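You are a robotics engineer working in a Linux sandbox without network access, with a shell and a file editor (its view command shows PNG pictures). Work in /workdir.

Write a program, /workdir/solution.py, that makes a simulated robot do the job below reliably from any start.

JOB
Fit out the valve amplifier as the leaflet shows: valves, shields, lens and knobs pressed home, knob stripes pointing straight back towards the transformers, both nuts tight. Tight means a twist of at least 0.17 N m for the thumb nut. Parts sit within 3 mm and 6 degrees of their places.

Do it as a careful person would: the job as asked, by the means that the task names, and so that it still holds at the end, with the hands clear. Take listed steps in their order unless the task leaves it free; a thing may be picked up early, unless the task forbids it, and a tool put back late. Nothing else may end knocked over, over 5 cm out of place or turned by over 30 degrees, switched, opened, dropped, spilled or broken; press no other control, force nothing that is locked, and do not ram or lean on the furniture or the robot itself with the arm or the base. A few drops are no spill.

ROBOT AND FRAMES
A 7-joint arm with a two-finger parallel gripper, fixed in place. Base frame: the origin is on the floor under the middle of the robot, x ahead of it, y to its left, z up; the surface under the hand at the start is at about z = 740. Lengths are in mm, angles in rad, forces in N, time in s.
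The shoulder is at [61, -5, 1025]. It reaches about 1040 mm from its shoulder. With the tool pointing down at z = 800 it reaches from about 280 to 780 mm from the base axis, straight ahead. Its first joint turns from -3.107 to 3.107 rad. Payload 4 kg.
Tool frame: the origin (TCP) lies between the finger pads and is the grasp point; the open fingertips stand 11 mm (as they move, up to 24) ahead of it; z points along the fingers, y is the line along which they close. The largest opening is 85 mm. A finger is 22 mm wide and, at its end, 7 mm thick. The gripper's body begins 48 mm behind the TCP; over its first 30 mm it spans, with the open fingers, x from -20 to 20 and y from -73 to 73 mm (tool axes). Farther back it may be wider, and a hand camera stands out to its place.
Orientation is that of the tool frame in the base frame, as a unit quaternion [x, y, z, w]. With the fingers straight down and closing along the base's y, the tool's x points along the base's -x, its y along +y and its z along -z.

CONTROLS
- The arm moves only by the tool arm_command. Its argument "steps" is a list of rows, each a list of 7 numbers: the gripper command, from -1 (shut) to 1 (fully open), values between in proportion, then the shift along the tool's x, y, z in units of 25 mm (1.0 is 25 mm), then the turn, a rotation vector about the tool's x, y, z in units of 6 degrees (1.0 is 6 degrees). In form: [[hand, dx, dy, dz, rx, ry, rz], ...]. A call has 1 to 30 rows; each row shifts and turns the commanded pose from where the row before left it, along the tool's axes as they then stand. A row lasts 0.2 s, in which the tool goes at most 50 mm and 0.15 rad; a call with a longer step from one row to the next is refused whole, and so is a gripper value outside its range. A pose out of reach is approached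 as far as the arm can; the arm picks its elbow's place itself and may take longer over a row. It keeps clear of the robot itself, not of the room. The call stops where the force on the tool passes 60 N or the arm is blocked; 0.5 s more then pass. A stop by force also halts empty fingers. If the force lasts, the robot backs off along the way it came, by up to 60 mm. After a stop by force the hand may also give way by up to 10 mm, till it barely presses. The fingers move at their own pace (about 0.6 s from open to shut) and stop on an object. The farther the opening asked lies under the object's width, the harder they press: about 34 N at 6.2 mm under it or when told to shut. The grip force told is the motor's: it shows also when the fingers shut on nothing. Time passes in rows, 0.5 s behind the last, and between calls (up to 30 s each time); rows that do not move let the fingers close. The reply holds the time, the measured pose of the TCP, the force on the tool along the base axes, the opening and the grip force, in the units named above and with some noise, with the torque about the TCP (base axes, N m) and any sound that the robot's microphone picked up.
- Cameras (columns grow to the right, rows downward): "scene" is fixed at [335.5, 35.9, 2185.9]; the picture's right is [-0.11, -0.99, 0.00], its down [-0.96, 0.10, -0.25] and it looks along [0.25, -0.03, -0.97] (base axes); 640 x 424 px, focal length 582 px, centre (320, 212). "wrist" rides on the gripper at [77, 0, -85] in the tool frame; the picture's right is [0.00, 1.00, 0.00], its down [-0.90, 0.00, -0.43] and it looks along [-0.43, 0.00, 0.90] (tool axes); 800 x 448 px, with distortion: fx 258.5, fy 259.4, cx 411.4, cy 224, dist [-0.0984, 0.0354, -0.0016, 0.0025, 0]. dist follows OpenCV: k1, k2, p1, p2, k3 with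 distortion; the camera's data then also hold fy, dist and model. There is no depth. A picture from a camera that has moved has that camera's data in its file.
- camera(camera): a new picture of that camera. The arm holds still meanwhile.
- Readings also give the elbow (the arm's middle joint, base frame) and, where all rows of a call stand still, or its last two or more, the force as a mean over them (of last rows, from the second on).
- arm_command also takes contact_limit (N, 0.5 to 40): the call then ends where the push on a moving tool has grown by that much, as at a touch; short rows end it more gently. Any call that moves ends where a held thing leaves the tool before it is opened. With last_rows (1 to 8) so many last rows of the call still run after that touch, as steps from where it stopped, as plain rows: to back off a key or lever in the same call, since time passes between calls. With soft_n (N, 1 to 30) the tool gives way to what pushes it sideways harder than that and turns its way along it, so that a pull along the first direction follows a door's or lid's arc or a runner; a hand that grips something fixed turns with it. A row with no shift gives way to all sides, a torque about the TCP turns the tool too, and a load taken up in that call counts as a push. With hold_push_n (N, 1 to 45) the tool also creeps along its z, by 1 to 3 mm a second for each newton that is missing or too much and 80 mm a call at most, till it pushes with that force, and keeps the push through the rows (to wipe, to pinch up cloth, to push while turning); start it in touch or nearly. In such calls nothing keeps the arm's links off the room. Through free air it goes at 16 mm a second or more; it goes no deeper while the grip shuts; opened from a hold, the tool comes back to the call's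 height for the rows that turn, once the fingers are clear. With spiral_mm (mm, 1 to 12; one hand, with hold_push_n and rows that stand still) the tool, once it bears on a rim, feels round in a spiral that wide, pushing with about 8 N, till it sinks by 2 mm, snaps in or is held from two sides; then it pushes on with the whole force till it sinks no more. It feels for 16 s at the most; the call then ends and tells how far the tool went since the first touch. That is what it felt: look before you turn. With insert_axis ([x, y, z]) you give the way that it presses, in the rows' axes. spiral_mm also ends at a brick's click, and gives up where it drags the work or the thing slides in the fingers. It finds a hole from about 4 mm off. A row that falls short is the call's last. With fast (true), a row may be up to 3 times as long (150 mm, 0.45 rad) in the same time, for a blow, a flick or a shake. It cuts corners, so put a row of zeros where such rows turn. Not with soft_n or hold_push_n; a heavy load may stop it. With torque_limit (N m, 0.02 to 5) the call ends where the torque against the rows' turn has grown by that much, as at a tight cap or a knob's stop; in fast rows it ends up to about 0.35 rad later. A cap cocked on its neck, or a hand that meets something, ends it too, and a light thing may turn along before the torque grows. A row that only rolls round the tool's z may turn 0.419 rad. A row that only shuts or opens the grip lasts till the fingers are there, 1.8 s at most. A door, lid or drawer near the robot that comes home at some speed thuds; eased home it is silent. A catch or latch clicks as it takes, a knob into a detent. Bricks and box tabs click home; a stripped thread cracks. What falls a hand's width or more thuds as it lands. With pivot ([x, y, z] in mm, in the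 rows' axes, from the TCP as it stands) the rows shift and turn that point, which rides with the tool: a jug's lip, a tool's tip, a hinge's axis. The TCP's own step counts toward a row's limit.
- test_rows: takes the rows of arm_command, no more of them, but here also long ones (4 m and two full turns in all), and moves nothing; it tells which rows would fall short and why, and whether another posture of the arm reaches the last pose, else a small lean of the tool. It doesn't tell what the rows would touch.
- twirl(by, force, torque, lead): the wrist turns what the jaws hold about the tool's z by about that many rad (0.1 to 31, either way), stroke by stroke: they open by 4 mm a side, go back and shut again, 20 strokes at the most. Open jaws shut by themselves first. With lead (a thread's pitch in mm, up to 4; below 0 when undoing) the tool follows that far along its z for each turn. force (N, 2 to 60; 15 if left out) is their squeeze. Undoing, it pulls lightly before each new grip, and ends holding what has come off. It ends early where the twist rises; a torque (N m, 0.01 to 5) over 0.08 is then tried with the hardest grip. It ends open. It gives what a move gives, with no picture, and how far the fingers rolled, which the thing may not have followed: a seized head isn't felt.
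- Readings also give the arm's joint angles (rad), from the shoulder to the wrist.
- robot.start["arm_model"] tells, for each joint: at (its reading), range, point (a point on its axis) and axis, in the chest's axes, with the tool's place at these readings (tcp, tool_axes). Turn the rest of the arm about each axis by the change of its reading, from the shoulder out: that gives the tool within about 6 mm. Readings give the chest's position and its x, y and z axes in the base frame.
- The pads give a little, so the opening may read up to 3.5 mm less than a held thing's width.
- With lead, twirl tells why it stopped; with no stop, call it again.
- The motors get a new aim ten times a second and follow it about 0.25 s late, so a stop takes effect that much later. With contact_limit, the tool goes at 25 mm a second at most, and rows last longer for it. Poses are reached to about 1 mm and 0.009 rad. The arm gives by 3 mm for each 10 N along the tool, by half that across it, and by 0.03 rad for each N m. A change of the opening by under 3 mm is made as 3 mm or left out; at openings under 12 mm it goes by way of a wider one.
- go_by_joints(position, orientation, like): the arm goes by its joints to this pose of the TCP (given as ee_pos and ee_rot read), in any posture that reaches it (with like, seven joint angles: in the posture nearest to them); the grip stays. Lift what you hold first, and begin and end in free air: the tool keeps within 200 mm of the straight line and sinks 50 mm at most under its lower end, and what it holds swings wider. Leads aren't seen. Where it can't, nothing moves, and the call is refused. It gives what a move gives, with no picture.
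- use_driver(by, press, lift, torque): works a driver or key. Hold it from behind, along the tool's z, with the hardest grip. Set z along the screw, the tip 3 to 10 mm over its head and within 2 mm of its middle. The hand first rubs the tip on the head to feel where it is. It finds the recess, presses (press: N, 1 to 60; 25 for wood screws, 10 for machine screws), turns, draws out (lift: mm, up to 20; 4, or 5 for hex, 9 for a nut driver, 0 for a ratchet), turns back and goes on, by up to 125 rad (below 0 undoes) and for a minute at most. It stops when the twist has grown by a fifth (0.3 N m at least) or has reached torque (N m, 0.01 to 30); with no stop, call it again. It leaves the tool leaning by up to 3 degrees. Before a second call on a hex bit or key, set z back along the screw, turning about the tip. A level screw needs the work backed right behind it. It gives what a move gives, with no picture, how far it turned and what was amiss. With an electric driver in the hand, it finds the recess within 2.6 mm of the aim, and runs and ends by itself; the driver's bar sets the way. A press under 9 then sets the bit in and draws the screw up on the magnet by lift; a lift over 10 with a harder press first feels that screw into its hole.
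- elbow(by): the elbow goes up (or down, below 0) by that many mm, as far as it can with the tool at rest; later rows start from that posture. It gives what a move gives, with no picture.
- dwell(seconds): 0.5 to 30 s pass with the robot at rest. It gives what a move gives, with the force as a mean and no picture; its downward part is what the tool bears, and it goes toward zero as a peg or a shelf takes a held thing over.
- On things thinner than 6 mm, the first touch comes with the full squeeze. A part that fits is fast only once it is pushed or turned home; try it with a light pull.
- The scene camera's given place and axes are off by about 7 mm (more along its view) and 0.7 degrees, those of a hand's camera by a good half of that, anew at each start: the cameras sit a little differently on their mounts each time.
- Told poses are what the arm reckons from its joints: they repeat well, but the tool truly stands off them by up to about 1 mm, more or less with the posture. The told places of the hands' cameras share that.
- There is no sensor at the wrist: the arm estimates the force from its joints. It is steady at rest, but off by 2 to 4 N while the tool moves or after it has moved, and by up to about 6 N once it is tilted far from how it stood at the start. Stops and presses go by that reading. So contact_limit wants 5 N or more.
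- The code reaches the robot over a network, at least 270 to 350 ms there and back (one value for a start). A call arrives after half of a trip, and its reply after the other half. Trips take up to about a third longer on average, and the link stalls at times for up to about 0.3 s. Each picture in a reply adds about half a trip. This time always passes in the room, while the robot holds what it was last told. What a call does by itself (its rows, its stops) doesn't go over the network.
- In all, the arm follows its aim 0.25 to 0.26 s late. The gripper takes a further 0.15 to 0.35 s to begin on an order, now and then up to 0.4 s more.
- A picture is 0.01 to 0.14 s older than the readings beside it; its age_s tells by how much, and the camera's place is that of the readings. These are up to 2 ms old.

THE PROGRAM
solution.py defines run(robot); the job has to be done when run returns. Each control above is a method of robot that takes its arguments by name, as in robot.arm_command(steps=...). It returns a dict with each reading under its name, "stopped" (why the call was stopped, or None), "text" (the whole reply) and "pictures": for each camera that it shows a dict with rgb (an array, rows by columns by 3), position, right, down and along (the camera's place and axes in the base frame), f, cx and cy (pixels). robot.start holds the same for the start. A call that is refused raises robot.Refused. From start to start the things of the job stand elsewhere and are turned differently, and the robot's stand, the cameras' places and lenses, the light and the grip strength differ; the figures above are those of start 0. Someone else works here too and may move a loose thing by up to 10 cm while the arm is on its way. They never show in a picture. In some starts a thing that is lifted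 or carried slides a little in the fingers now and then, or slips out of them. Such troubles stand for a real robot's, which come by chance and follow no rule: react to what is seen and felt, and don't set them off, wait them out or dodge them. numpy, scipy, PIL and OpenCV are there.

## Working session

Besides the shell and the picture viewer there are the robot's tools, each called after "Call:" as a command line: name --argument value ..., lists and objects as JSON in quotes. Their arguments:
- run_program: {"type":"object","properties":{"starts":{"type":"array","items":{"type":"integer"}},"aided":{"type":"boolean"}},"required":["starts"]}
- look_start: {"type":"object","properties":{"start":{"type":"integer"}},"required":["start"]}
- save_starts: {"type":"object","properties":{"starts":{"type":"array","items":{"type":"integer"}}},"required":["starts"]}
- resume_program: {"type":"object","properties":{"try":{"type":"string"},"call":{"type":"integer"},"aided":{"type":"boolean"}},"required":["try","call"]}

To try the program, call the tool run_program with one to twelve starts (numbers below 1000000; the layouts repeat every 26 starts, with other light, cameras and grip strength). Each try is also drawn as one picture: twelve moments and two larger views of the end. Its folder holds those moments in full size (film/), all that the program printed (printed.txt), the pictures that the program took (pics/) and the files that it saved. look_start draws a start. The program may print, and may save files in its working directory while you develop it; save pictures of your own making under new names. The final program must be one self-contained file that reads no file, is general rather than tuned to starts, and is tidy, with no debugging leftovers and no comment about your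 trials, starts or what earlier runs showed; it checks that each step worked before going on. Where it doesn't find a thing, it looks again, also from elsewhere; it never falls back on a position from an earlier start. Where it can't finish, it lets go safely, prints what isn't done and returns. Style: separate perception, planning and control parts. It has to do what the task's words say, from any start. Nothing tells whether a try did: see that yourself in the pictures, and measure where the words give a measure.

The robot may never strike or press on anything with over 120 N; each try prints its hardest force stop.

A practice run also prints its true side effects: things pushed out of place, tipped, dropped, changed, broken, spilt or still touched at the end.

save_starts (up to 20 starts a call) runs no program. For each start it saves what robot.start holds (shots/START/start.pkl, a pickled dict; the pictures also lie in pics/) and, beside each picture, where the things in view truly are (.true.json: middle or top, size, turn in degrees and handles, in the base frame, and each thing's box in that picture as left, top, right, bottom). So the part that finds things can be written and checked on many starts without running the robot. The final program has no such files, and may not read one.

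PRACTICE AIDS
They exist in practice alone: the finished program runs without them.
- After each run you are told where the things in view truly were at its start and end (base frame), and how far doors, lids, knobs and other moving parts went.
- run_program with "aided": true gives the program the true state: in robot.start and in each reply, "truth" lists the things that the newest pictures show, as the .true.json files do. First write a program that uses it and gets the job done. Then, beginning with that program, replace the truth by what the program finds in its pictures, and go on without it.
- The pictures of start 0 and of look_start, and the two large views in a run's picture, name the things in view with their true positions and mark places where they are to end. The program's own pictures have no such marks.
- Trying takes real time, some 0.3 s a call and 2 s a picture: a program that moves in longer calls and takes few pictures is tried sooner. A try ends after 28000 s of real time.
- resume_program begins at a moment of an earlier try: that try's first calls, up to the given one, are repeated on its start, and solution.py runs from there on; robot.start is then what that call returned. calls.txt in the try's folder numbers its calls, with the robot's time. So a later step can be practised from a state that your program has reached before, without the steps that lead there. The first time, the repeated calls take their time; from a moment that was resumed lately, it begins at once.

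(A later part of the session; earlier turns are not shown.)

```bash
cd /workdir && cat src/a2_things.py src/b2_parts.py
```

```text
# ---- The hand, in the tool frame ----

FULL_OPENING = 85.0
PAD_WIDTH, PAD_LENGTH = 22.0, 37.5
CAMERA_ON_HAND = Pose(axes_from([-0.43, 0, 0.9027], Y), [77, 0, -85])


def fingertip(opening):
    """How far the fingertips stand ahead of the TCP; they swing forward as they shut."""
    return 24 - 57.15 * (0.995 - math.sqrt(1 - ((opening / 2 - 5.6) / 57.15) ** 2))


def finger_pieces(opening):
    """One finger as lofts between rectangles (z, x from, x to, y from, y to); the pad comes first."""
    y, z = opening / 2, fingertip(opening)
    crank = -62 - 0.27 * opening
    return [((z, -11, 11, y, y + 7), (z - PAD_LENGTH, -11, 11, y, y + 7)),
            ((z - 6, -7.5, 7.5, y + 7, y + 13), (z - 38, -7.5, 7.5, y + 7, y + 13)),
            ((z - 36, -14, 14, y, y + 14), (z - 46, -19, 19, y, y + 30)),
            ((z - 46, -14, 14, y + 17, y + 31), (crank + 3, -14, 14, 52, 68)),
            ((z - 46, -19, 19, y, y + 14), (-77, -19, 19, 6, 20))]


HAND_PIECES = [((-48, -20, 20, -22, 22), (-75, -30, 30, -42, 42)),
               ((-66, -14, 14, -68, 68), (-93, -14, 14, -68, 68)),
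               ((-75, -30, 30, -42, 42), (-100, -38, 38, -42, 42))]
WRIST_PIECES = [((-100, -38, 38, -36, 36), (-310, -45, 45, -43, 43)),
                ((-83, -55, -35, -17, 17), (-118, -55, -35, -17, 17)),
                ((-82, 66, 90, -14, 14), (-110, 66, 99, -14, 14)),
                ((-105, 45, 85, -14, 14), (-128, 37, 70, -14, 14)),
                ((-143, 37, 78, -46, 46), (-167, 37, 78, -46, 46))]


def loft_points(piece, spacing=1000.0):
    """Points on the surface of a loft; with a wide spacing, just its corners."""
    front, back = np.array(piece, float)
    sizes = abs(front[0] - back[0]), max(front[2] - front[1], back[2] - back[1]), front[4] - front[3]
    grid = np.array(list(itertools.product(*(np.linspace(0, 1, math.ceil(s / spacing) + 1) for s in sizes))))
    t, u, v = grid[np.any((grid == 0) | (grid == 1), axis=1)].T
    z, x0, x1, y0, y1 = (front + np.outer(t, back - front)).T
    return np.column_stack([x0 + u * (x1 - x0), y0 + v * (y1 - y0), z])


def both_sides(points):
    return np.vstack([points, points * [1, -1, 1]])


# ---- The amplifier: origin in the middle of its deck, x to the right, y to the back ----

TABLE_Z = 740.0
DECK_HEIGHT = 52.0
RINGS = [(-62, 12), (0, 12), (62, 12)]
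COLLARS = [(-75, -42), (-15, -42), (45, -42)]
DIALS = [(-108, -85), (-46, -85), (16, -85), (78, -85)]
POSTS = [(-112, 12), (112, 12)]
LAMP = (124, -85)
TRANSFORMERS = [(-70, 77), (30, 77)]
DECK_BLOCKS = [(TRANSFORMERS, 41, 26, 67), ([(113, 76)], 16, 16, 61), (POSTS, 6, 6, 94), (POSTS, 3, 3, 110),
               (COLLARS, 12, 12, 12), (DIALS + [LAMP], 4, 4, 13)]      # places, half sizes and height


# ---- The valve rack: origin in the middle of its top ----

RACK_SIZE = (200.0, 110.0, 18.0)
RACK_HOLES = [(x, 30, 10.5) for x in (-77.5, -15.5, 46.5)] + [(x, -30, 7) for x in (-46.5, 15.5, 77.5)]


# ---- The riser: origin over the front of its legs, in the middle of its top, y to the back ----

RISER_Z = 850.0
RISER_HALF_WIDTH, RISER_OVERHANG = 226.0, 6.0
RISER_OPENING = (204.0, 17.0)       # the half width between its legs, and how far under its top that begins
LEAFLET_SIZE = (420.0, 148.0, 262.0)        # it leans back on the riser
BENCH_HALF_WIDTH, BENCH_DEPTH = 680.0, 545.0        # the stretch of table before the riser
WALL_DEPTH = 200.0


# ---- The loose parts ----

LIKELY, SURE = 0.45, 0.7        # the least scores at which a part counts as seen: on bare table, and among strangers


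def appearance(kind, pose, eye, spacing=1.5):
    """What a part shows to a camera at eye: points in its own frame, their layers of COLOURS and their shares.

    The points are those of its near side, and a band of bare wood round its outline.
    """
    points, normals, areas, colours = surface(kind, spacing)
    eye = pose.inverse()(eye)
    weights = areas * np.sum(normals * unit(eye - points), axis=1) * np.where(colours == "pins", 0.5, 1)
    front = weights > 0
    screen = axes_from(eye, unit([0.3, 0.9, 0.1]))
    depth = np.linalg.norm(eye)
    flat = points @ screen
    corners = cv2.convexHull((flat[:, :2] * depth / (depth - flat[:, 2:])).astype(np.float32))[:, 0]
    corners = np.vstack([corners, corners[:1]])
    along = np.append(0, np.cumsum(np.linalg.norm(np.diff(corners, axis=0), axis=1)))
    stops = np.arange(0, along[-1], spacing)
    outline = np.column_stack([np.interp(stops, along, corners[:, i]) for i in range(2)])
    outward = unit(np.roll(outline, -1, 0) - np.roll(outline, 1, 0))[:, ::-1] * [1, -1]
    band = np.vstack([outline + outward * gap for gap in (1.2, 2.7, 4.2)]) @ screen[:, :2].T
    layers = [COLOURS.index(colour) for colour in colours[front]] + [0] * len(band)
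    shares = np.zeros((len(layers), 2))
    shares[:-len(band), 0], shares[-len(band):, 1] = weights[front] / weights[front].sum(), 1 / len(band)
    return np.vstack([points[front], band]), np.array(layers), shares


def agreement(fits, shares):
    """One score from 0 to 1 out of the colour fits of a part's body and of the band round it."""
    body, band = (fits @ shares).T
    return body * (0.2 + 0.8 * band)


class Likeness:
    """Scores poses of a part near a given one, from 0 to 1, by how well they explain some views."""

    def __init__(self, kind, pose, views):
        self.looks = []
        for view in views:
            points, layers, shares = appearance(kind, pose, view.lens.pose.p, 2.0 if kind.radius > 14 else 1.3)
            seen = sample(view.clear, view.lens.project(pose(points))[None])[0] > 0.99
            if shares[seen].sum(axis=0).min() > 0.4:
                self.looks.append((view, points[seen], layers[seen], shares[seen] / shares[seen].sum(axis=0)))

    def __call__(self, poses):
        scores = [agreement(view.colour_at(np.stack([pose(points) for pose in poses]), layers), shares)
                  for view, points, layers, shares in self.looks]
        return np.mean(scores, axis=0) if scores else np.zeros(len(poses))


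def climb(score, pose, shifts, turns, steps):
    """Improves a pose by shifts along some directions and turns about some axes (given in rad per mm)."""
    moves = [(shift, np.zeros(3)) for shift in shifts] + [(np.zeros(3), axis) for axis in turns]
    moves = np.array(moves).reshape(-1, 6)
    for step in steps:
        trials = [pose.turned(move[3:], pose.p).shifted(move[:3]) for move in np.vstack([moves, -moves]) * step]
        here, *others = score([pose] + trials)
        ahead, behind = np.reshape(others, (2, -1))
        amounts = np.clip(0.5 * (ahead - behind) / np.maximum(2 * here - ahead - behind, 1e-4), -1, 1)
        move = amounts * step @ moves
        pose = pose.turned(move[3:], pose.p).shifted(move[:3])
    return pose


def fit_part(kind, pose, views, free=False, rough=4.0):
    """The part that fits the views best near a pose: at rest on its support, or else free in space."""
    lever = GUARD_HALF_LENGTH / 2 if kind is GUARD else max(kind.top * 0.7, 15)
    along = heading(Part(kind, pose).yaw)
    shifts, turns = [along, np.cross(Z, along)], [Z / lever] if kind.long or Part(kind, pose).lies else []
    if free:
        shifts, turns = list(pose.R.T), list(pose.R.T[:3 if kind is GUARD else 2] / lever)
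    elif kind.long:
        runs = rough * np.arange(-7, 8)
        scores = Likeness(kind, pose, views)([pose.shifted(run * along) for run in runs])
        pose = pose.shifted(runs[np.argmax(scores - np.abs(runs) / 1000)] * along)
    for steps in ((rough, rough, rough * 0.6, 2), (1.5, 1.0, 1.0)):
        likeness = Likeness(kind, pose, views)
        pose = climb(likeness, pose, shifts, turns, steps)
    return Part(kind, pose, likeness([pose])[0])


def best_views(point, views, count, clear_sight):
    """The views that show a point largest and most from above."""
    def quality(view):
        ray = view.lens.pose.p - point
        return unit(ray)[2] ** 2 / np.linalg.norm(ray)

    rim = point + 25 * np.array([[X, -X, Y, -Y]])
    usable = (view for view in sorted(views, key=quality, reverse=True)
              if sample(view.clear, view.lens.project(rim)).min() > 0.99 and clear_sight(point, view.lens.pose.p))
    return list(itertools.islice(usable, count))


def mosaic(views, points, images, screens=()):
    """The views' images blended over a grid of points, each where it is seen most from above.

    Screens are point sets whose hulls may block the sight.
    """
    total, weights = 0.0, 1e-9
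    for view in views:
        pixels, clear = view.lens.project(points), view.clear.copy()
        for screen in screens:
            view.cover(clear, screen, 0)
        ray = view.lens.pose.p - points
        distance = np.linalg.norm(ray, axis=-1)
        weight = (sample(clear, pixels) > 0.99) * (ray[..., 2] / distance) ** 16 * (300 / distance) ** 2
        weight = weight.astype(np.float32)
        total += weight * np.array([sample(image, pixels) for image in images(view)])
        weights = weights + weight
    return total / weights


def propose(views, kinds, centre, half, screens, allowed, step=2.5):
    """Rough parts of these kinds that seem to rest at allowed points in a square round a centre."""
    grid = plane_grid(Pose(np.eye(3), [*centre[:2], TABLE_Z + 14]), half, half, step)
    layers = mosaic(views, grid.astype(np.float32), lambda view: np.split(view.colours, len(COLOURS)), screens) / 255
    solid = (cv2.blur(layers[1:].max(axis=0), (3, 3)) > 0.45).astype(np.uint8)
    solid &= 1 - cv2.morphologyEx(solid, cv2.MORPH_OPEN, np.ones((round(90 / step),) * 2, np.uint8))
    seeds = np.flatnonzero(solid & allowed(grid))
    places = grid.reshape(-1, 3)[seeds]
    for kind in kinds:
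        yaws = degrees_range(172.5, 15) if kind.lying else degrees_range(88.5, 3) if kind is GUARD else [0.0]
        scores = []
        for yaw in yaws:
            pose = resting_pose(kind, 0, 0, yaw)
            points, layer, shares = appearance(kind, pose, pose.p + 1e4 * Z, 7.0 if kind is GUARD else 4.0)
            x, y = np.round(pose(points)[:, :2] / step).astype(int).T
            offsets = (layer * len(grid) + y) * len(grid) + x
            scores.append(np.concatenate([agreement(layers.take(some[:, None] + offsets, mode="clip"), shares)
                                          for some in np.array_split(seeds, 16)]))
        best, which = np.max(scores, axis=0), np.argmax(scores, axis=0)
        for _ in range(len(kind.places) + 4):
            if not len(best) or best.max() < 0.35:
                break
            i = best.argmax()
            yield Part(kind, resting_pose(kind, *places[i, :2], yaws[which[i]]))
            best[np.linalg.norm(places - places[i], axis=1) < (100 if kind is GUARD else 0.4 * kind.top + 10)] = 0


def end_over_end(pose):
    return pose @ Pose(turn(Y, math.pi), np.zeros(3))


def open_end_evidence(shield, views):
    """Above zero if a shield's seam and its dark mouth are at the end taken as the open one."""
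    evidence, heights = 0.0, np.arange(-15, 15.1, 0.5)
    for view in views:
        eye, brightness = view.lens.pose.p, view.tones()[..., 0]
        towards = axes_from(shield.axis, eye - shield.p)
        arc = 14 * turn(Z, np.linspace(-0.8, 0.8, 15))[..., 0] @ towards.T
        light, clear = view.flatten(brightness, shield.p + arc[:, None] + np.outer(heights, shield.axis))
        if clear.all():
            line = light.mean(axis=0)
            dip = (line[:-8] + line[8:]) / 2 - line[4:-4]
            evidence += dip[np.abs(heights[4:-4] + 10) < 2].max() - dip[np.abs(heights[4:-4] - 10) < 2].max()
            end = np.sign((eye - shield.p) @ shield.axis)
            face = shield(Z * end * SHIELD.top + 8 * turn(Z, degrees_range(170, 20))[..., 0])
            facing = unit(eye - face.mean(axis=0)) @ shield.axis * end
            darkness = -0.75 - np.median(view.flatten(brightness, face[None])[0])
            evidence -= 0.15 * end * np.clip(darkness, -0.3 * ramp(facing, 0.35, 0.55), 0.4 * ramp(facing, 0.1, 0.25))
    return evidence


def stripe_pose(knob, view, spread=174):
    """A knob's pose with its x axis along the stripe on its top, which is sought within so many degrees; or None."""
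    def stripe(x, y):
        return ramp(np.abs(y), 1.5, 0.9) * ramp(x, -0.3, 0.3), (np.hypot(x, y) < 9.7) & (np.abs(y) < 5.5) & (x > -5)

    top = knob.shifted(knob.axis * KNOB.top)
    for half, yaws in ((15, degrees_range(spread, 6)), (11.5, degrees_range(6, 0.5))):
        blue, _ = view.flatten(view.rgb[..., 2], plane_grid(top, half, half, 0.25))
        score, top = slide_and_turn(blue, top, 0.25, stripe, 10, yaws)
    return Pose(top.R, knob.p) if score > 0.6 else None


def come_to_rest(part, supports):
    """A part's pose once it has sunk down where it is: flat on the table, or borne by what is under it."""
    kind = part.kind
    pose = resting_pose(kind, *part.pose.p[:2], part.yaw, part.tipped)

    def depths(pose):
        points = Part(kind, pose).points(2.0)
        return supports.at(points) - points[:, 2]

    if np.count_nonzero(depths(pose) > 3) < 10:
        return pose
    across = np.cross(Z, heading(part.yaw))
    sloping = [pose.turned(across * angle, pose.p) for angle in degrees_range(28 * kind.long, 0.5)]
    return min((pose.shifted(depths(pose).max() * Z) for pose in sloping), key=lambda pose: pose.p[2])


def examine_guard(pose, views, first_pose):
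    """Fits the guard: on its rest if it is where it first lay, else at the likeliest height and slope."""
    def fit(height, slope):
        flat = resting_pose(GUARD, *pose.p[:2], bearing(pose.R[:, 0]))
        return fit_part(GUARD, flat @ Pose(turn(Y, slope), height * Z), views)

    on_rest = fit(GUARD_REST_HEIGHT, 0)
    if not first_pose or np.linalg.norm(np.abs(first_pose.inverse()(on_rest.pose(100 * X))) - 100 * X) < 10:
        return on_rest
    return max(on_rest, fit(0, 0), fit(5, 0), fit(9, 0.07), fit(9, -0.07), key=lambda part: part.score)


def fit_resting(kind, pose, views, supports):
    """Fits a part on whatever bears it."""
    part = fit_part(kind, pose, views)
    for _ in range(2):
        pose = come_to_rest(part, supports)
        if abs(pose.p[2] - part.pose.p[2]) > 1 or angle_between(pose.axis, part.pose.axis) > 0.03:
            part = fit_part(kind, pose, views)
    return part


def examine_lying(kind, pose, views, supports):
    """Fits a valve or a shield, and settles which way round it lies."""
    part = fit_resting(kind, pose, views, supports)
    if kind is SMALL:
        part = max(part, fit_part(kind, end_over_end(part.pose), views), key=lambda part: part.score)
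    if kind is SHIELD and open_end_evidence(part.pose, views) < -0.005:
        part = fit_part(kind, end_over_end(part.pose), views, rough=1.5)
    return part


def bore_evidence(part, views):
    """How much darker a standing part's upper face is in its middle than farther out, as a logarithm.

    The lens is judged in red alone, in which its dome is as bright as the table.
    """
    rings = part.pose.p + part.kind.top * Z + np.multiply.outer([1.2, 6.5], turn(Z, degrees_range(170, 20))[..., 0])
    lights = np.log([view.flatten(view.rgb, rings)[0] + 8 for view in views])[..., :1 if part.kind is LENS else 3]
    middle, outer = lights.mean(axis=(0, 3))
    return np.median(outer) - middle.mean()


def examine_standing(known, views, supports):
    """Fits a nut, a knob or the lens, which may have fallen on its side or on its head.

    Some views hardly tell whether it lies, or which end is its top; then what was known of it decides.
    """
    kind = known.kind

    def fit(near, tipped, yaws=(0,)):
        poses = [come_to_rest(Part(kind, resting_pose(kind, *near.pose.p[:2], known.yaw + yaw, tipped)), supports)
                 for yaw in yaws]
        return fit_resting(kind, max(poses, key=lambda pose: Likeness(kind, pose, views)([pose])[0]), views, supports)

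    standing = fit(known, UPRIGHT)
    if standing.score < LIKELY / 2:
        return standing
    lying = fit(standing, ON_SIDE, degrees_range(180, 30)[1:])
    standing = max(standing, fit(lying, UPRIGHT), key=lambda part: part.score)
    on_head = fit(standing, ON_HEAD)
    if bore_evidence(on_head, views) > 0.1:
        standing = on_head
    lying.note = standing.note = (standing.score, lying.score, bore_evidence(on_head, views))
    if lying.score > standing.score + (-0.03 if known.lies else 0.01):
        return replace(lying, pose=end_over_end(lying.pose)) if lying.pose.axis @ known.pose.axis < -0.5 else lying
    if kind is KNOB and not standing.tipped:
        nearest = min(views, key=lambda view: np.linalg.norm(view.lens.pose.p - standing.pose.p))
        standing.pose = stripe_pose(standing.pose, nearest) or standing.pose
    return standing


def overlap(a, b):
    """True if one part's core runs through the other."""
    def core(part):
        return part.pose.p + np.outer(np.linspace(-1, 1, 24) * part.kind.core, part.spine)

    apart = np.linalg.norm(core(a)[:, None] - core(b), axis=2).min()
    return apart < 0.7 * (a.kind.radius + b.kind.radius)
```

```bash
cd /workdir && cat src/b3_room.py
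```

```text
# ---- What else stands on the table ----


def find_rack(views, guess, span, spread):
    """The pose of the valve rack, found by its holes within a span and so many degrees of a guess; or None."""
    def rack_print(x, y):
        holes = np.any([np.hypot(x - a, y - b) < r for a, b, r in RACK_HOLES], axis=0)
        board = (np.abs(x) < RACK_SIZE[0] / 2) & (np.abs(y) < RACK_SIZE[1] / 2)
        return np.where(holes, -1, 0.25 * board), (np.abs(x) < 108) & (np.abs(y) < 63)

    def shade(view):
        light, redness, yellowness = cv2.split(view.tones())
        return [np.where((yellowness > -0.17) & (redness < 0.15), (light - yellowness).clip(-0.6, 0.2), 0)]

    pose = guess.at_height(TABLE_Z + RACK_SIZE[2])
    for span, step, yaws in ((span, 4.0, degrees_range(spread, 4)), (10, 1.0, degrees_range(4, 0.5))):
        image = mosaic(views, plane_grid(pose, span + 124, span + 124, step), shade)[0]
        score, pose = slide_and_turn(image + 0.01 * np.sin(np.indices(image.shape).sum(axis=0) * 2.0),
                                     pose, step, rack_print, 124, yaws)
    return pose if score > 0.45 else None


def carve(views, amp, points):
    """Where on a level grid space may be filled: no view looks through it at bare wood or at the amplifier."""
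    empty = np.zeros(points.shape[:2], bool)
    chassis = amp(loft_points([(z, -164, 164, -114, 114) for z in (0, -DECK_HEIGHT)], 20))
    for view in views:
        bare = view.bare.copy()
        view.cover(bare, chassis, 1)
        values, clear = view.flatten(bare, points)
        empty |= clear & (values > 0)
    return ~empty


def find_leaflet(views, amp):
    """The rough pose of the leaflet's lower edge, found as a wide thing behind the amplifier, or None."""
    def outline(x, y):
        return (y > 0) & (np.abs(x) < LEAFLET_SIZE[0] / 2), (np.abs(x) < 260) & (y > -40) & (y < 70)

    frame = Pose(turn(Z, bearing(amp.p) - math.pi / 2), [*amp.p[:2], RISER_Z + 6]) @ Pose(np.eye(3), 180 * Y)
    filled = carve(views, amp, plane_grid(frame, 560, 560, 5.0))
    score, pose = slide_and_turn(filled, frame, 5.0, outline, 280, degrees_range(50, 1))
    return pose.shifted(-6 * Z) if score > 0.6 else None


def fit_riser(views, leaflet):
    """The pose of the riser under the leaflet, fitted to the edges of the shadow between its legs."""
    (half, drop), t = RISER_OPENING, np.linspace(0, 1, 30)[:, None]
    legs = [side * half * X - (drop + 3 + 60 * t) * Z for side in (-1, 1)]
    edges = np.vstack([(2 * t - 1) * (half - 9) * X - drop * Z, *legs])
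    band = (edges + np.repeat([Z, -X, X], len(t), axis=0) * np.linspace(-4.5, 4.5, 6)[:, None, None]).reshape(-1, 3)
    lights = [np.log(cv2.GaussianBlur(view.rgb.mean(axis=2), (0, 0), 0.6) + 8) for view in views]

    def contrast(poses):
        points, total = np.array([pose(band) for pose in poses]), 0
        for view, light in zip(views, lights):
            values, clear = (layer.reshape(len(poses), 2, 3, -1) for layer in view.flatten(light, points))
            steps = np.diff(values.mean(axis=2), axis=1)[:, 0]
            total += np.sum(steps.clip(-0.4, 0.4) * clear.all(axis=(1, 2)), axis=1)
        return total

    poses = [leaflet @ Pose(turn(Z, yaw), [x, y, 0])
             for x in range(-28, 29, 4) for y in range(-21, 22, 3) for yaw in degrees_range(4.5, 1.5)]
    return climb(contrast, poses[contrast(poses).argmax()], [X, Y], [Z / half], (2, 2, 1))


def disc(radius):
    return cv2.getStructuringElement(cv2.MORPH_ELLIPSE, (2 * round(radius) + 1,) * 2)


class HeightMap:
    """The height of the highest thing over each square millimetre round a centre."""

    HALF = 800

    def __init__(self, centre, heights=None):
        self.centre = centre
        self.heights = np.full((2 * self.HALF + 1,) * 2, TABLE_Z, np.float32) if heights is None else heights
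        self.widened = {0: self.heights}

    def copy(self):
        return HeightMap(self.centre, self.heights.copy())

    def grid(self, z, step):
        return plane_grid(Pose(np.eye(3), [*self.centre[:2], z]), self.HALF, self.HALF, step)

    def cells(self, points):
        return tuple(np.clip(points[..., i] - (self.centre[i] - self.HALF - 0.5), 0, 2 * self.HALF).astype(np.int32)
                     for i in (1, 0))

    def at(self, points, margin=0):
        """The greatest height within a margin round each point."""
        if margin not in self.widened:
            known = max(m for m in self.widened if m < margin)
            kernel = disc(margin - known) if margin < 20 else np.ones((2 * (margin - known) + 1,) * 2, np.uint8)
            self.widened[margin] = cv2.dilate(self.widened[known], kernel)
        return self.widened[margin][self.cells(points)]

    def footprint(self, points, margin=0):
        """The cells under the convex hull of some points, as a window of the map and a mask in it."""
        row, column = self.cells(points)
        top, left = max(row.min() - margin, 0), max(column.min() - margin, 0)
        window = self.heights[top:row.max() + margin + 1, left:column.max() + margin + 1]
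        mask = np.zeros(window.shape, np.uint8)
        fill_hull(mask, np.column_stack([column - left, row - top]), 1)
        return window, cv2.dilate(mask, disc(margin)) > 0

    def erase(self, points, margin):
        window, mask = self.footprint(points, margin)
        window[mask] = TABLE_Z

    def add_block(self, pose, x, y, half_x, half_y, height):
        corners = pose([(x + i * half_x, y + j * half_y, height) for i in (-1, 1) for j in (-1, 1)])
        window, mask = self.footprint(corners)
        window[mask] = np.maximum(window[mask], corners[0, 2])

    def add_part(self, part):
        points = part.points(0.7)
        np.maximum.at(self.heights, self.cells(points), points[:, 2].astype(np.float32))

    def clear_sight(self, point, eye):
        """True if nothing taller than a lying part stands between a point and a camera."""
        ray = point + np.outer(np.linspace(0, 1, 60), eye - point)
        ray = ray[ray[:, 2] > point[2] + 38]
        return bool(np.all(self.at(ray) < ray[:, 2]))


@dataclass
class Bench:
    """What is known of the things on the table."""

    amp: Pose
    leaflet: Pose
    riser: Pose
    rack: Pose = None
    guard_rest: Pose = None
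    strangers: HeightMap = None                      # things that are no part of the job
    loose: list = field(default_factory=list)
    fitted: dict = field(default_factory=dict)       # by (kind, place)

    def seat(self, kind, place, yaw=0.0):
        return self.amp @ Pose(turn(Z, yaw), [*place, kind.seat])

    def missing(self):
        """The kind of each part whose whereabouts are not known."""
        known = [part.kind for part in [*self.loose, *self.fitted.values()]]
        return [kind for kind in LEAFLET_ORDER for _ in kind.places[known.count(kind):]]

    def on_table(self, points, margin=0):
        """True for points over the stretch of table that is worked on."""
        x, y, _ = np.moveaxis(self.riser.inverse()(points), -1, 0)
        return (np.abs(x) < BENCH_HALF_WIDTH - margin) & (y > margin - BENCH_DEPTH) & (y < WALL_DEPTH - 7 - margin)

    def believes(self, part):
        """True if a part shows well enough for where it is seen."""
        return part.score > (SURE if self.strangers and self.strangers.at(part.pose.p) > TABLE_Z else LIKELY)

    def screens(self):
        """The riser with the leaflet, and the amplifier, each as points on its outline."""
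        width, depth, height = LEAFLET_SIZE
        return [self.riser(loft_points([(-20, -RISER_HALF_WIDTH, RISER_HALF_WIDTH, -10, WALL_DEPTH),
                                        (height, -width / 2, width / 2, depth - 10, depth)], 30)),
                self.amp(loft_points([(z, -160, 160, -110, 110) for z in (0, -20)], 30))]

    def supports(self):
        """A height map of what a part may lie on: the table and the rack, short of its rim."""
        supports = HeightMap(self.amp.p)
        if self.rack:
            supports.add_block(self.rack, 0, 0, RACK_SIZE[0] / 2 - 3, RACK_SIZE[1] / 2 - 3, 0)
        return supports

    def room(self, without=()):
        """A height map of all but the given parts."""
        room = self.strangers.copy() if self.strangers else HeightMap(self.amp.p)
        room.add_block(self.amp, 0, 0, 162, 112, 0)
        for places, half_x, half_y, height in DECK_BLOCKS:
            for x, y in places:
                room.add_block(self.amp, x, y, half_x, half_y, height)
        width, depth, height = LEAFLET_SIZE
        for y in np.arange(-4, WALL_DEPTH, 4):
            room.add_block(self.leaflet, 0, y + 2, width / 2 + 3, 2, min((y + 8) / depth, 1) * height)
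        room.add_block(self.riser, 0, WALL_DEPTH / 2, RISER_HALF_WIDTH, WALL_DEPTH / 2 + RISER_OVERHANG, 2)
        for x in range(-700, 701, 100):
            room.add_block(self.riser, x, WALL_DEPTH + 30, 50, 30, 800)
        if self.rack:
            room.add_block(self.rack, 0, 0, RACK_SIZE[0] / 2, RACK_SIZE[1] / 2, 0)
        for block in GUARD_REST_BLOCKS if self.guard_rest else ():
            room.add_block(self.guard_rest.at_height(TABLE_Z), *block)
        for part in [*self.loose, *self.fitted.values()]:
            if part not in without:
                room.add_part(part)
        return room


def map_strangers(views, bench, step=5.0):
    """A height map of whatever stands on the table and is none of the known things."""
    strangers = HeightMap(bench.amp.p)
    standing = bench.on_table(strangers.grid(TABLE_Z, step))
    heights = np.full(standing.shape, TABLE_Z, np.float32)
    for z in TABLE_Z + np.arange(8, 140, 10):
        standing &= carve(views, bench.amp, strangers.grid(z, step))
        heights[standing] = z + 12
    strangers.heights[:] = cv2.resize(heights, strangers.heights.shape, interpolation=cv2.INTER_NEAREST)
    strangers.erase(bench.amp(loft_points([(0, -162, 162, -112, 112)] * 2)), 14)
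    for part in bench.loose:
        strangers.erase(part.points(4.0), 20)
    solid = cv2.morphologyEx(strangers.heights, cv2.MORPH_OPEN, np.ones((13, 13), np.uint8))
    return HeightMap(bench.amp.p, cv2.dilate(solid, disc(6)))


def leaning_in_rack(views, bench, room):
    """Rough poses of small valves that stand or lean in the rack's holes."""
    for x, y, _ in RACK_HOLES if bench.rack else ():
        hole = bench.rack([x, y, -4])
        near = best_views(hole, views, 3, room.clear_sight)
        poses = [Pose(R, hole + R[:, 2] * SMALL.top * 0.75)
                 for R in [np.eye(3)] + [turn(Z, yaw) @ turn(Y, 0.42) for yaw in degrees_range(165, 30)]]
        scores = [Likeness(SMALL, pose, near)([pose])[0] for pose in poses]
        if max(scores) > 0.35:
            yield poses[np.argmax(scores)]


def examine(part, views, bench):
    """A roughly known part as these views show it."""
    if part.kind is GUARD:
        return examine_guard(part.pose, views, bench.guard_rest)
    if not part.kind.lying:
        return examine_standing(part, views, bench.supports())
    if abs(part.spine[2]) > 0.6:
        return fit_part(part.kind, part.pose, views, free=True, rough=2.5)
    return examine_lying(part.kind, part.pose, views, bench.supports())


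def find_parts(views, bench, wanted, centre, half, expected=()):
    """The likeliest parts of the wanted kinds in a square round a centre, where some may be expected to lie."""
    room, wanted, chosen = bench.room(), list(wanted), []

    def near(pose):
        return best_views(pose.p, views, 4, room.clear_sight)

    def allowed(points):
        return bench.on_table(points, -25) & (room.at(points) < TABLE_Z + DECK_HEIGHT - 5)

    proposed = propose(views, dict.fromkeys(wanted), centre, half, bench.screens(), allowed)
    found = [part for part in (examine(part, near(part.pose), bench) for part in proposed) if allowed(part.pose.p)]
    found += [examine(part, near(part.pose), bench) for part in expected]
    if SMALL in wanted:
        found += [fit_part(SMALL, pose, near(pose), free=True) for pose in leaning_in_rack(views, bench, room)]
    for part in sorted(filter(bench.believes, found), key=lambda part: -part.score):
        if part.kind in wanted and not any(overlap(part, other) for other in chosen + bench.loose):
            chosen.append(part)
            wanted.remove(part.kind)
    return chosen
```

```bash
cd /workdir && cat src/b1_view.py; sed -n 60,90p dev/data.py; cat dev/mont.py; ls runs/040_start106/pics | tail -5
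```

```text
# ======================================================================================
# Perception
# ======================================================================================


class Lens:
    """A camera's place and optics. The correction of its mounting is a shift and a turn in its own axes."""

    def __init__(self, picture, correction):
        told = Pose(axes_from(picture["along"], np.array(picture["right"])), picture["position"])
        self.error = Pose(Rotation.from_rotvec(correction[3:]).as_matrix(), correction[:3])
        self.pose = told @ self.error
        self.focal = np.array([picture["f"], picture.get("fy", picture["f"])])
        self.centre = np.array([picture["cx"], picture["cy"]]) - 0.5
        self.distortion = np.array(picture.get("dist", np.zeros(5)), float)

    def project(self, points):
        """Pixels of points in the base frame; those behind the camera land far outside the picture."""
        return self.project_local((np.asarray(points, float) - self.pose.p) @ self.pose.R)

    def project_local(self, local):
        depth = np.maximum(local[..., 2], 1e-3)
        x, y = np.clip(local[..., 0] / depth, -4, 4), np.clip(local[..., 1] / depth, -4, 4)
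        k1, k2, p1, p2 = self.distortion[:4]
        r2 = x * x + y * y
        radial = 1 + r2 * (k1 + k2 * r2)
        bent = np.stack([x * radial + 2 * p1 * x * y + p2 * (r2 + 2 * x * x),
                         y * radial + 2 * p2 * x * y + p1 * (r2 + 2 * y * y)], -1)
        return bent * self.focal + self.centre


def sample(image, pixels, outside=0.0):
    """Image values at an array of (column, row) positions with two leading dimensions."""
    pixels = np.asarray(pixels, np.float32)
    return cv2.remap(image, pixels[..., 0], pixels[..., 1], cv2.INTER_LINEAR, borderValue=(outside,) * 3)


def plane_grid(frame, half_x, half_y, step):
    """Points on a frame's xy plane: rows run along its y, columns along its x."""
    x, y = (np.arange(-round(half / step), round(half / step) + 1) * step for half in (half_x, half_y))
    return frame.p + x[None, :, None] * frame.R[:, 0] + y[:, None, None] * frame.R[:, 1]


def fill_hull(mask, pixels, value):
    cv2.fillConvexPoly(mask, cv2.convexHull(np.clip(pixels, -3000, 3000).round().astype(np.int32)), value)


COLOURS = ["wood", "black", "sheen", "glass", "dome", "pins", "steel", "hollow", "orange", "red", "bore", "brass"]


def ramp(value, zero, one):
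    return np.clip((value - zero) / (one - zero), 0, 1)


def colour_fits(light, redness, yellowness):
    """How well tones fit each of COLOURS, from 0 to 1. Wood is at zero in all three."""
    grey = ramp(yellowness, -0.05, -0.17) * ramp(redness, 0.15, 0.05)
    dull = ramp(yellowness, 0.45, 0.3) * ramp(redness, 0.3, 0.2)
    dark = ramp(light, -0.4, -0.8) * dull
    dim = ramp(light, -0.15, -0.4) * dull
    glare = ramp(light, 0.15, 0.35) * ramp(redness, -0.05, -0.13) * ramp(yellowness, -0.22, -0.08)
    red = np.maximum(ramp(redness, 0.3, 0.7), ramp(redness, 0.1, 0.3) * ramp(yellowness, -0.15, -0.25))
    wood = ramp(np.abs(yellowness), 0.18, 0.1) * ramp(np.abs(redness), 0.13, 0.07) * ramp(light, -0.75, -0.4)
    return [wood,
            np.maximum(dark, 0.5 * grey),
            np.maximum(dark, grey * ramp(light, 0.2, -0.4).clip(0.5)),
            np.maximum(grey * ramp(light, 0.3, -0.3).clip(0.5), 0.6 * dim) * ramp(light, -1.2, -0.85),
            ramp(light, -0.3, -0.65) * dull,
            np.maximum(grey, 0.5 * dim),
            np.maximum(grey, 0.4 * dim) * ramp(light, -0.7, -0.45),
            np.maximum(dark, 0.5 * np.maximum(grey, dim)),
            ramp(redness, 0.12, 0.3) * ramp(redness, 0.85, 0.65) * ramp(yellowness, -0.2, 0),
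            red,
            np.maximum(red, ramp(light, -0.2, -0.5)),
            np.maximum(ramp(yellowness, 0.15, 0.45) * ramp(redness, 0.38, 0.24), glare)]


class View:
    """A picture of the hand camera, with the parts of it that the hand does not hide."""

    def __init__(self, picture, opening, correction):
        self.picture, self.opening = picture, opening
        self.rgb = picture["rgb"]
        self.correct(correction)

    def correct(self, correction):
        self.lens = Lens(self.picture, correction)
        to_camera = (CAMERA_ON_HAND @ self.lens.error).inverse()
        fingers = [loft_points(piece, 20) * side for piece in finger_pieces(self.opening)
                   for side in ([1, 1, 1], [1, -1, 1])]
        hidden = np.zeros(self.rgb.shape[:2], np.uint8)
        for points in fingers + [loft_points(piece, 20) for piece in HAND_PIECES]:
            fill_hull(hidden, self.lens.project_local(to_camera(points)), 1)
        margin = 9 if np.any(correction) else 35
        self.clear = 1 - cv2.dilate(hidden, np.ones((margin, margin), np.uint8)).astype(np.float32)

    def tones(self):
        """Per pixel: brightness, red over green and green over blue, as logarithms, each against the wood nearby."""
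        red, green, blue = cv2.split(np.log(cv2.GaussianBlur(self.rgb.astype(np.float32), (0, 0), 0.5) + 8))
        tones = cv2.merge([(red + 2 * green + blue) / 4, red - green, green - blue])
        coarse = tones[2::4, 2::4]
        wood = (self.clear[2::4, 2::4] > 0) & np.all((coarse > [3.8, 0.13, 0.28]) & (coarse < [6, 0.45, 0.7]), axis=2)
        typical = np.array([4.7, 0.26, 0.46])
        if wood.sum() > 200:
            wood &= coarse[..., 2] > np.percentile(coarse[wood, 2], 92) - 0.17      # the wall is greyer
            typical = np.median(coarse[wood], axis=0)
        weight = (wood & np.all(np.abs(coarse - typical) < [1, 0.07, 0.14], axis=2)).astype(np.float32)
        nearby = ((cv2.GaussianBlur(coarse * weight[..., None], (0, 0), 10) + 0.01 * typical)
                  / (cv2.GaussianBlur(weight, (0, 0), 10) + 0.01)[..., None])
        return tones - cv2.resize(nearby.astype(np.float32), tones.shape[1::-1])

    def colours(self):
        """One layer for each of COLOURS, stacked row-wise: how well each pixel fits it, from 0 to 255."""
        return (np.vstack(colour_fits(*cv2.split(self.tones()))) * 255).astype(np.uint8)

    def bare(self):
        """Where the picture shows plain wood; a pale thing in the shade is a little darker and greyer."""
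        light, _, yellowness = cv2.split(cv2.blur(self.tones(), (3, 3)))
        wood = (self.colours[:len(self.rgb)] > 128) & (np.maximum(light, yellowness) > -0.05)
        return cv2.erode(wood.astype(np.uint8), np.ones((3, 3)))

    def colour_at(self, points, layers):
        """How well the points fit the given layers of COLOURS, from 0 to 1."""
        pixels = self.lens.project(points)
        rows = len(self.rgb)
        pixels[..., 1] = np.clip(pixels[..., 1], 0, rows - 1) + rows * layers
        return sample(self.colours, pixels) / np.float32(255)

    def cover(self, mask, points, value):
        """Paints the outline of a convex thing, given by points on it, into a mask of the picture."""
        ahead = unit(points - self.lens.pose.p) @ self.lens.pose.axis > 0.35
        if np.count_nonzero(ahead) > 2:
            fill_hull(mask, self.lens.project(points[ahead]), value)

    def flatten(self, image, points):
        """An image's values at a grid of points, and where these are in clear view."""
        pixels = self.lens.project(points)
        return sample(image.astype(np.float32), pixels), sample(self.clear, pixels) > 0.99


# ---- The amplifier and the camera's mounting ----


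def deck_print(x, y):
    """The brightness of the amplifier's deck at these points, seen from above, and where it counts."""
    def within(places, radius):
        return np.min([np.hypot(x - a, y - b) for a, b in places], axis=0) < radius

    shade = np.where(np.abs(y) < 111, np.where(np.abs(x) < 148, 1.0, np.where(np.abs(x) < 162, 0.15, 0.5)), 0.5)
    shade[within(RINGS, 21) & ~within(RINGS, 16.8)] = 0.1
    shade[within(COLLARS, 12) | within(DIALS + [LAMP], 4)] = 0.5
    for a, b in TRANSFORMERS:
        shade[(np.abs(x - a) < 39) & (np.abs(y - b) < 25)] = 0.1
    return shade, (np.abs(x) < 170) & (np.abs(y + 10) < 115)


def best_match(image, template, mask=None):
    """The best correlation, and its (x, y) offset from the image's middle in pixels."""
    scores = np.nan_to_num(cv2.matchTemplate(image, template, cv2.TM_CCOEFF_NORMED, mask=mask), posinf=0, neginf=0)
    _, score, _, (u, v) = cv2.minMaxLoc(scores)
    if not (0 < u < scores.shape[1] - 1 and 0 < v < scores.shape[0] - 1):
        return 0.0, np.zeros(2)
    peak = [at + 0.5 * (before - after) / min(before + after - 2 * score, -1e-9)
            for at, (before, _, after) in ((u, scores[v, u - 1:u + 2]), (v, scores[v - 1:v + 2, u]))]
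    return score, np.array(peak) - (np.array(scores.shape[::-1]) - 1) / 2


def slide_and_turn(image, frame, step, drawing, half, yaws):
    """Matches a drawing, which gives a shade and a mask for points, to an image taken over a frame's plane.

    Gives the best correlation and the drawing's pose there.
    """
    best = 0.0, frame
    for yaw in yaws:
        x, y, _ = plane_grid(Pose(turn(Z, -yaw), np.zeros(3)), half, half, step).transpose(2, 0, 1)
        shade, mask = (layer.astype(np.float32) for layer in drawing(x, y))
        score, offset = best_match(image.astype(np.float32), cv2.GaussianBlur(shade, (0, 0), 0.8), mask)
        if score > best[0]:
            best = score, frame @ Pose(turn(Z, yaw), np.append(offset * step, 0))
    return best


def degrees_range(half, step):
    return np.radians(np.arange(-half, half + step / 2, step))


def match_deck(view, guess, span, step, yaws):
    """Looks for the deck's print round a guess; gives the best score and pose."""
    grid = plane_grid(guess, span + 200, span + 200, step)
    blue, clear = view.flatten(np.sqrt(view.rgb[..., 2], dtype=np.float32), grid)
    if clear.sum() * step ** 2 < 4e4:
        return 0.0, guess
    return slide_and_turn(np.where(clear, blue, np.median(blue[clear])), guess, step, deck_print, 200, yaws)


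def find_amplifier(view):
    """How well the amplifier's deck shows in a picture, up to 1, and its rough pose."""
    ahead = Pose(np.eye(3), np.append(view.lens.pose.p[:2] * 1.3, TABLE_Z + DECK_HEIGHT))
    _, rough = match_deck(view, ahead, 600, 5.0, degrees_range(177, 6))
    return match_deck(view, rough, 20, 2.0, degrees_range(6, 1))


def mark_template(dial, step):
    """A printed dial or socket ring as a template and its mask."""
    x, y, _ = plane_grid(Pose(np.eye(3), np.zeros(3)), 24, 24, step).transpose(2, 0, 1)
    r = np.hypot(x, y)
    ink, mask = (r > 16.8) & (r < 21), (r > 12.5) & (r < 24)
    if dial:
        ink = np.any([np.hypot(x - 14.5 * math.sin(a), y - 14.5 * math.cos(a)) < (0.8 if a else 1.5)
                      for a in degrees_range(120, 30)], axis=0)
        mask = (r > 11.8) & (r < 18) & (y > -13)
    return cv2.GaussianBlur(1 - ink.astype(np.float32), (0, 0), 0.5 / step), mask.astype(np.float32)


def find_marks(view, amp, span):
    """The dials and rings seen near their expected places, as (point on the deck, pixel) pairs.

    A wide search allows for a wrong scale, and takes only the rings.
    """
    step, found = 0.4, []
    searches = [(RINGS, False, 2, 0.4)] if span > 8 else [(DIALS, True, 1, 0.5), (RINGS, False, 2, 0.75)]
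    for places, dial, channel, least in searches:
        template, mask = mark_template(dial, step)
        for x, y in places:
            frame = amp @ Pose(np.eye(3), [x, y, 0])
            patch, clear = view.flatten(view.rgb[..., channel], plane_grid(frame, 24 + span, 24 + span, step))
            if clear.mean() > 0.9:
                score, offset = best_match(patch, template, mask)
                if score > least:
                    found.append((np.array([x, y, 0.0]), view.lens.project(frame(np.append(offset * step, 0)))))
    return found


def adjust(views, sightings, amp, correction):
    """Fits the amplifier's pose and the camera's correction to the marks seen in each view.

    The arm's told poses are slightly off in each posture, so each view may also shift a little.
    """
    seen = [(view, *map(np.array, zip(*marks))) for view, marks in zip(views, sightings) if marks]
    spread = np.array([6, 6, 12, 0.015, 0.015, 0.015])

    def unpack(v):
        return amp.turned(Z * v[3], amp.p).shifted(v[:3]), v[4:10] * spread

    def residuals(v):
        pose, mounting = unpack(v)
        errors = [(Lens(view.picture, mounting).project(pose(points) + shift) - pixels).ravel() / 0.3
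                  for (view, points, pixels), shift in zip(seen, v[10:].reshape(-1, 3))]
        return np.concatenate(errors + [v[4:10], v[10:] / 0.4, [(pose.p[2] - TABLE_Z - DECK_HEIGHT) / 0.7]])

    start = np.concatenate([np.zeros(4), correction / spread, np.zeros(3 * len(seen))])
    return unpack(least_squares(residuals, start, loss="soft_l1", f_scale=2, x_scale="jac").x)


def calibrate(views, amp):
    """The amplifier's exact pose and the camera's correction, or None if too few marks are seen."""
    correction = np.zeros(6)
    guesses = [match_deck(view, amp, 20, 2.0, degrees_range(3, 1))[1] for view in views]
    for span in (16.0, 5.0, 2.5, 2.0):
        sightings = [find_marks(view, guess, span) for view, guess in zip(views, guesses)]
        if sum(len(marks) >= 2 for marks in sightings) < 4:
            return None
        amp, correction = adjust(views, sightings, amp, correction)
        guesses = [amp] * len(views)
        for view in views:
            view.correct(correction)
    return amp, correction

    """a view flattened at height z with the room's outlines"""
    g=plane_grid(Pose(np.eye(3),[*centre[:2],z or centre[2]]),half,half,step)
    im=np.ascontiguousarray(sample(view.rgb,view.lens.project(g))[...,::-1]); h=room.at(g)
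    im[cv2.morphologyEx(h,cv2.MORPH_GRADIENT,np.ones((2,2)))>6]=(0,255,0)
    return np.ascontiguousarray(im.transpose(1,0,2)[::-1,::-1])
def survey(s):
    P,R,p,corr,st=pickle.load(open(f'/workdir/tmp/sv_{s}.pkl','rb'))
    return [View(a,g,corr) for a,g in P],Pose(R,p),st
import sys, cv2, numpy as np
def mont(files,cols,out='tmp/a.png',scale=1,flip=False,crop=None):
    ims=[]
    for f in files:
        im=cv2.imread(f) if isinstance(f,str) else f
        if flip: im=im[::-1,::-1]
        if crop: im=im[crop[1]:crop[3],crop[0]:crop[2]]
        im=cv2.resize(np.ascontiguousarray(im),None,fx=scale,fy=scale,interpolation=cv2.INTER_CUBIC if scale>1 else cv2.INTER_AREA)
        if isinstance(f,str): cv2.putText(im,f.split('/')[-1][:-4],(3,14),0,.5,(0,255,255),1)
        ims.append(im)
    h=max(i.shape[0] for i in ims); w=max(i.shape[1] for i in ims)
    ims=[cv2.copyMakeBorder(i,0,h-i.shape[0],0,w-i.shape[1],0) for i in ims]
    while len(ims)%cols: ims.append(ims[0]*0)
    cv2.imwrite(out,np.vstack([np.hstack(ims[i:i+cols]) for i in range(0,len(ims),cols)]))
994_wrist.png
996_wrist.json
996_wrist.png
999_wrist.json
999_wrist.png
```

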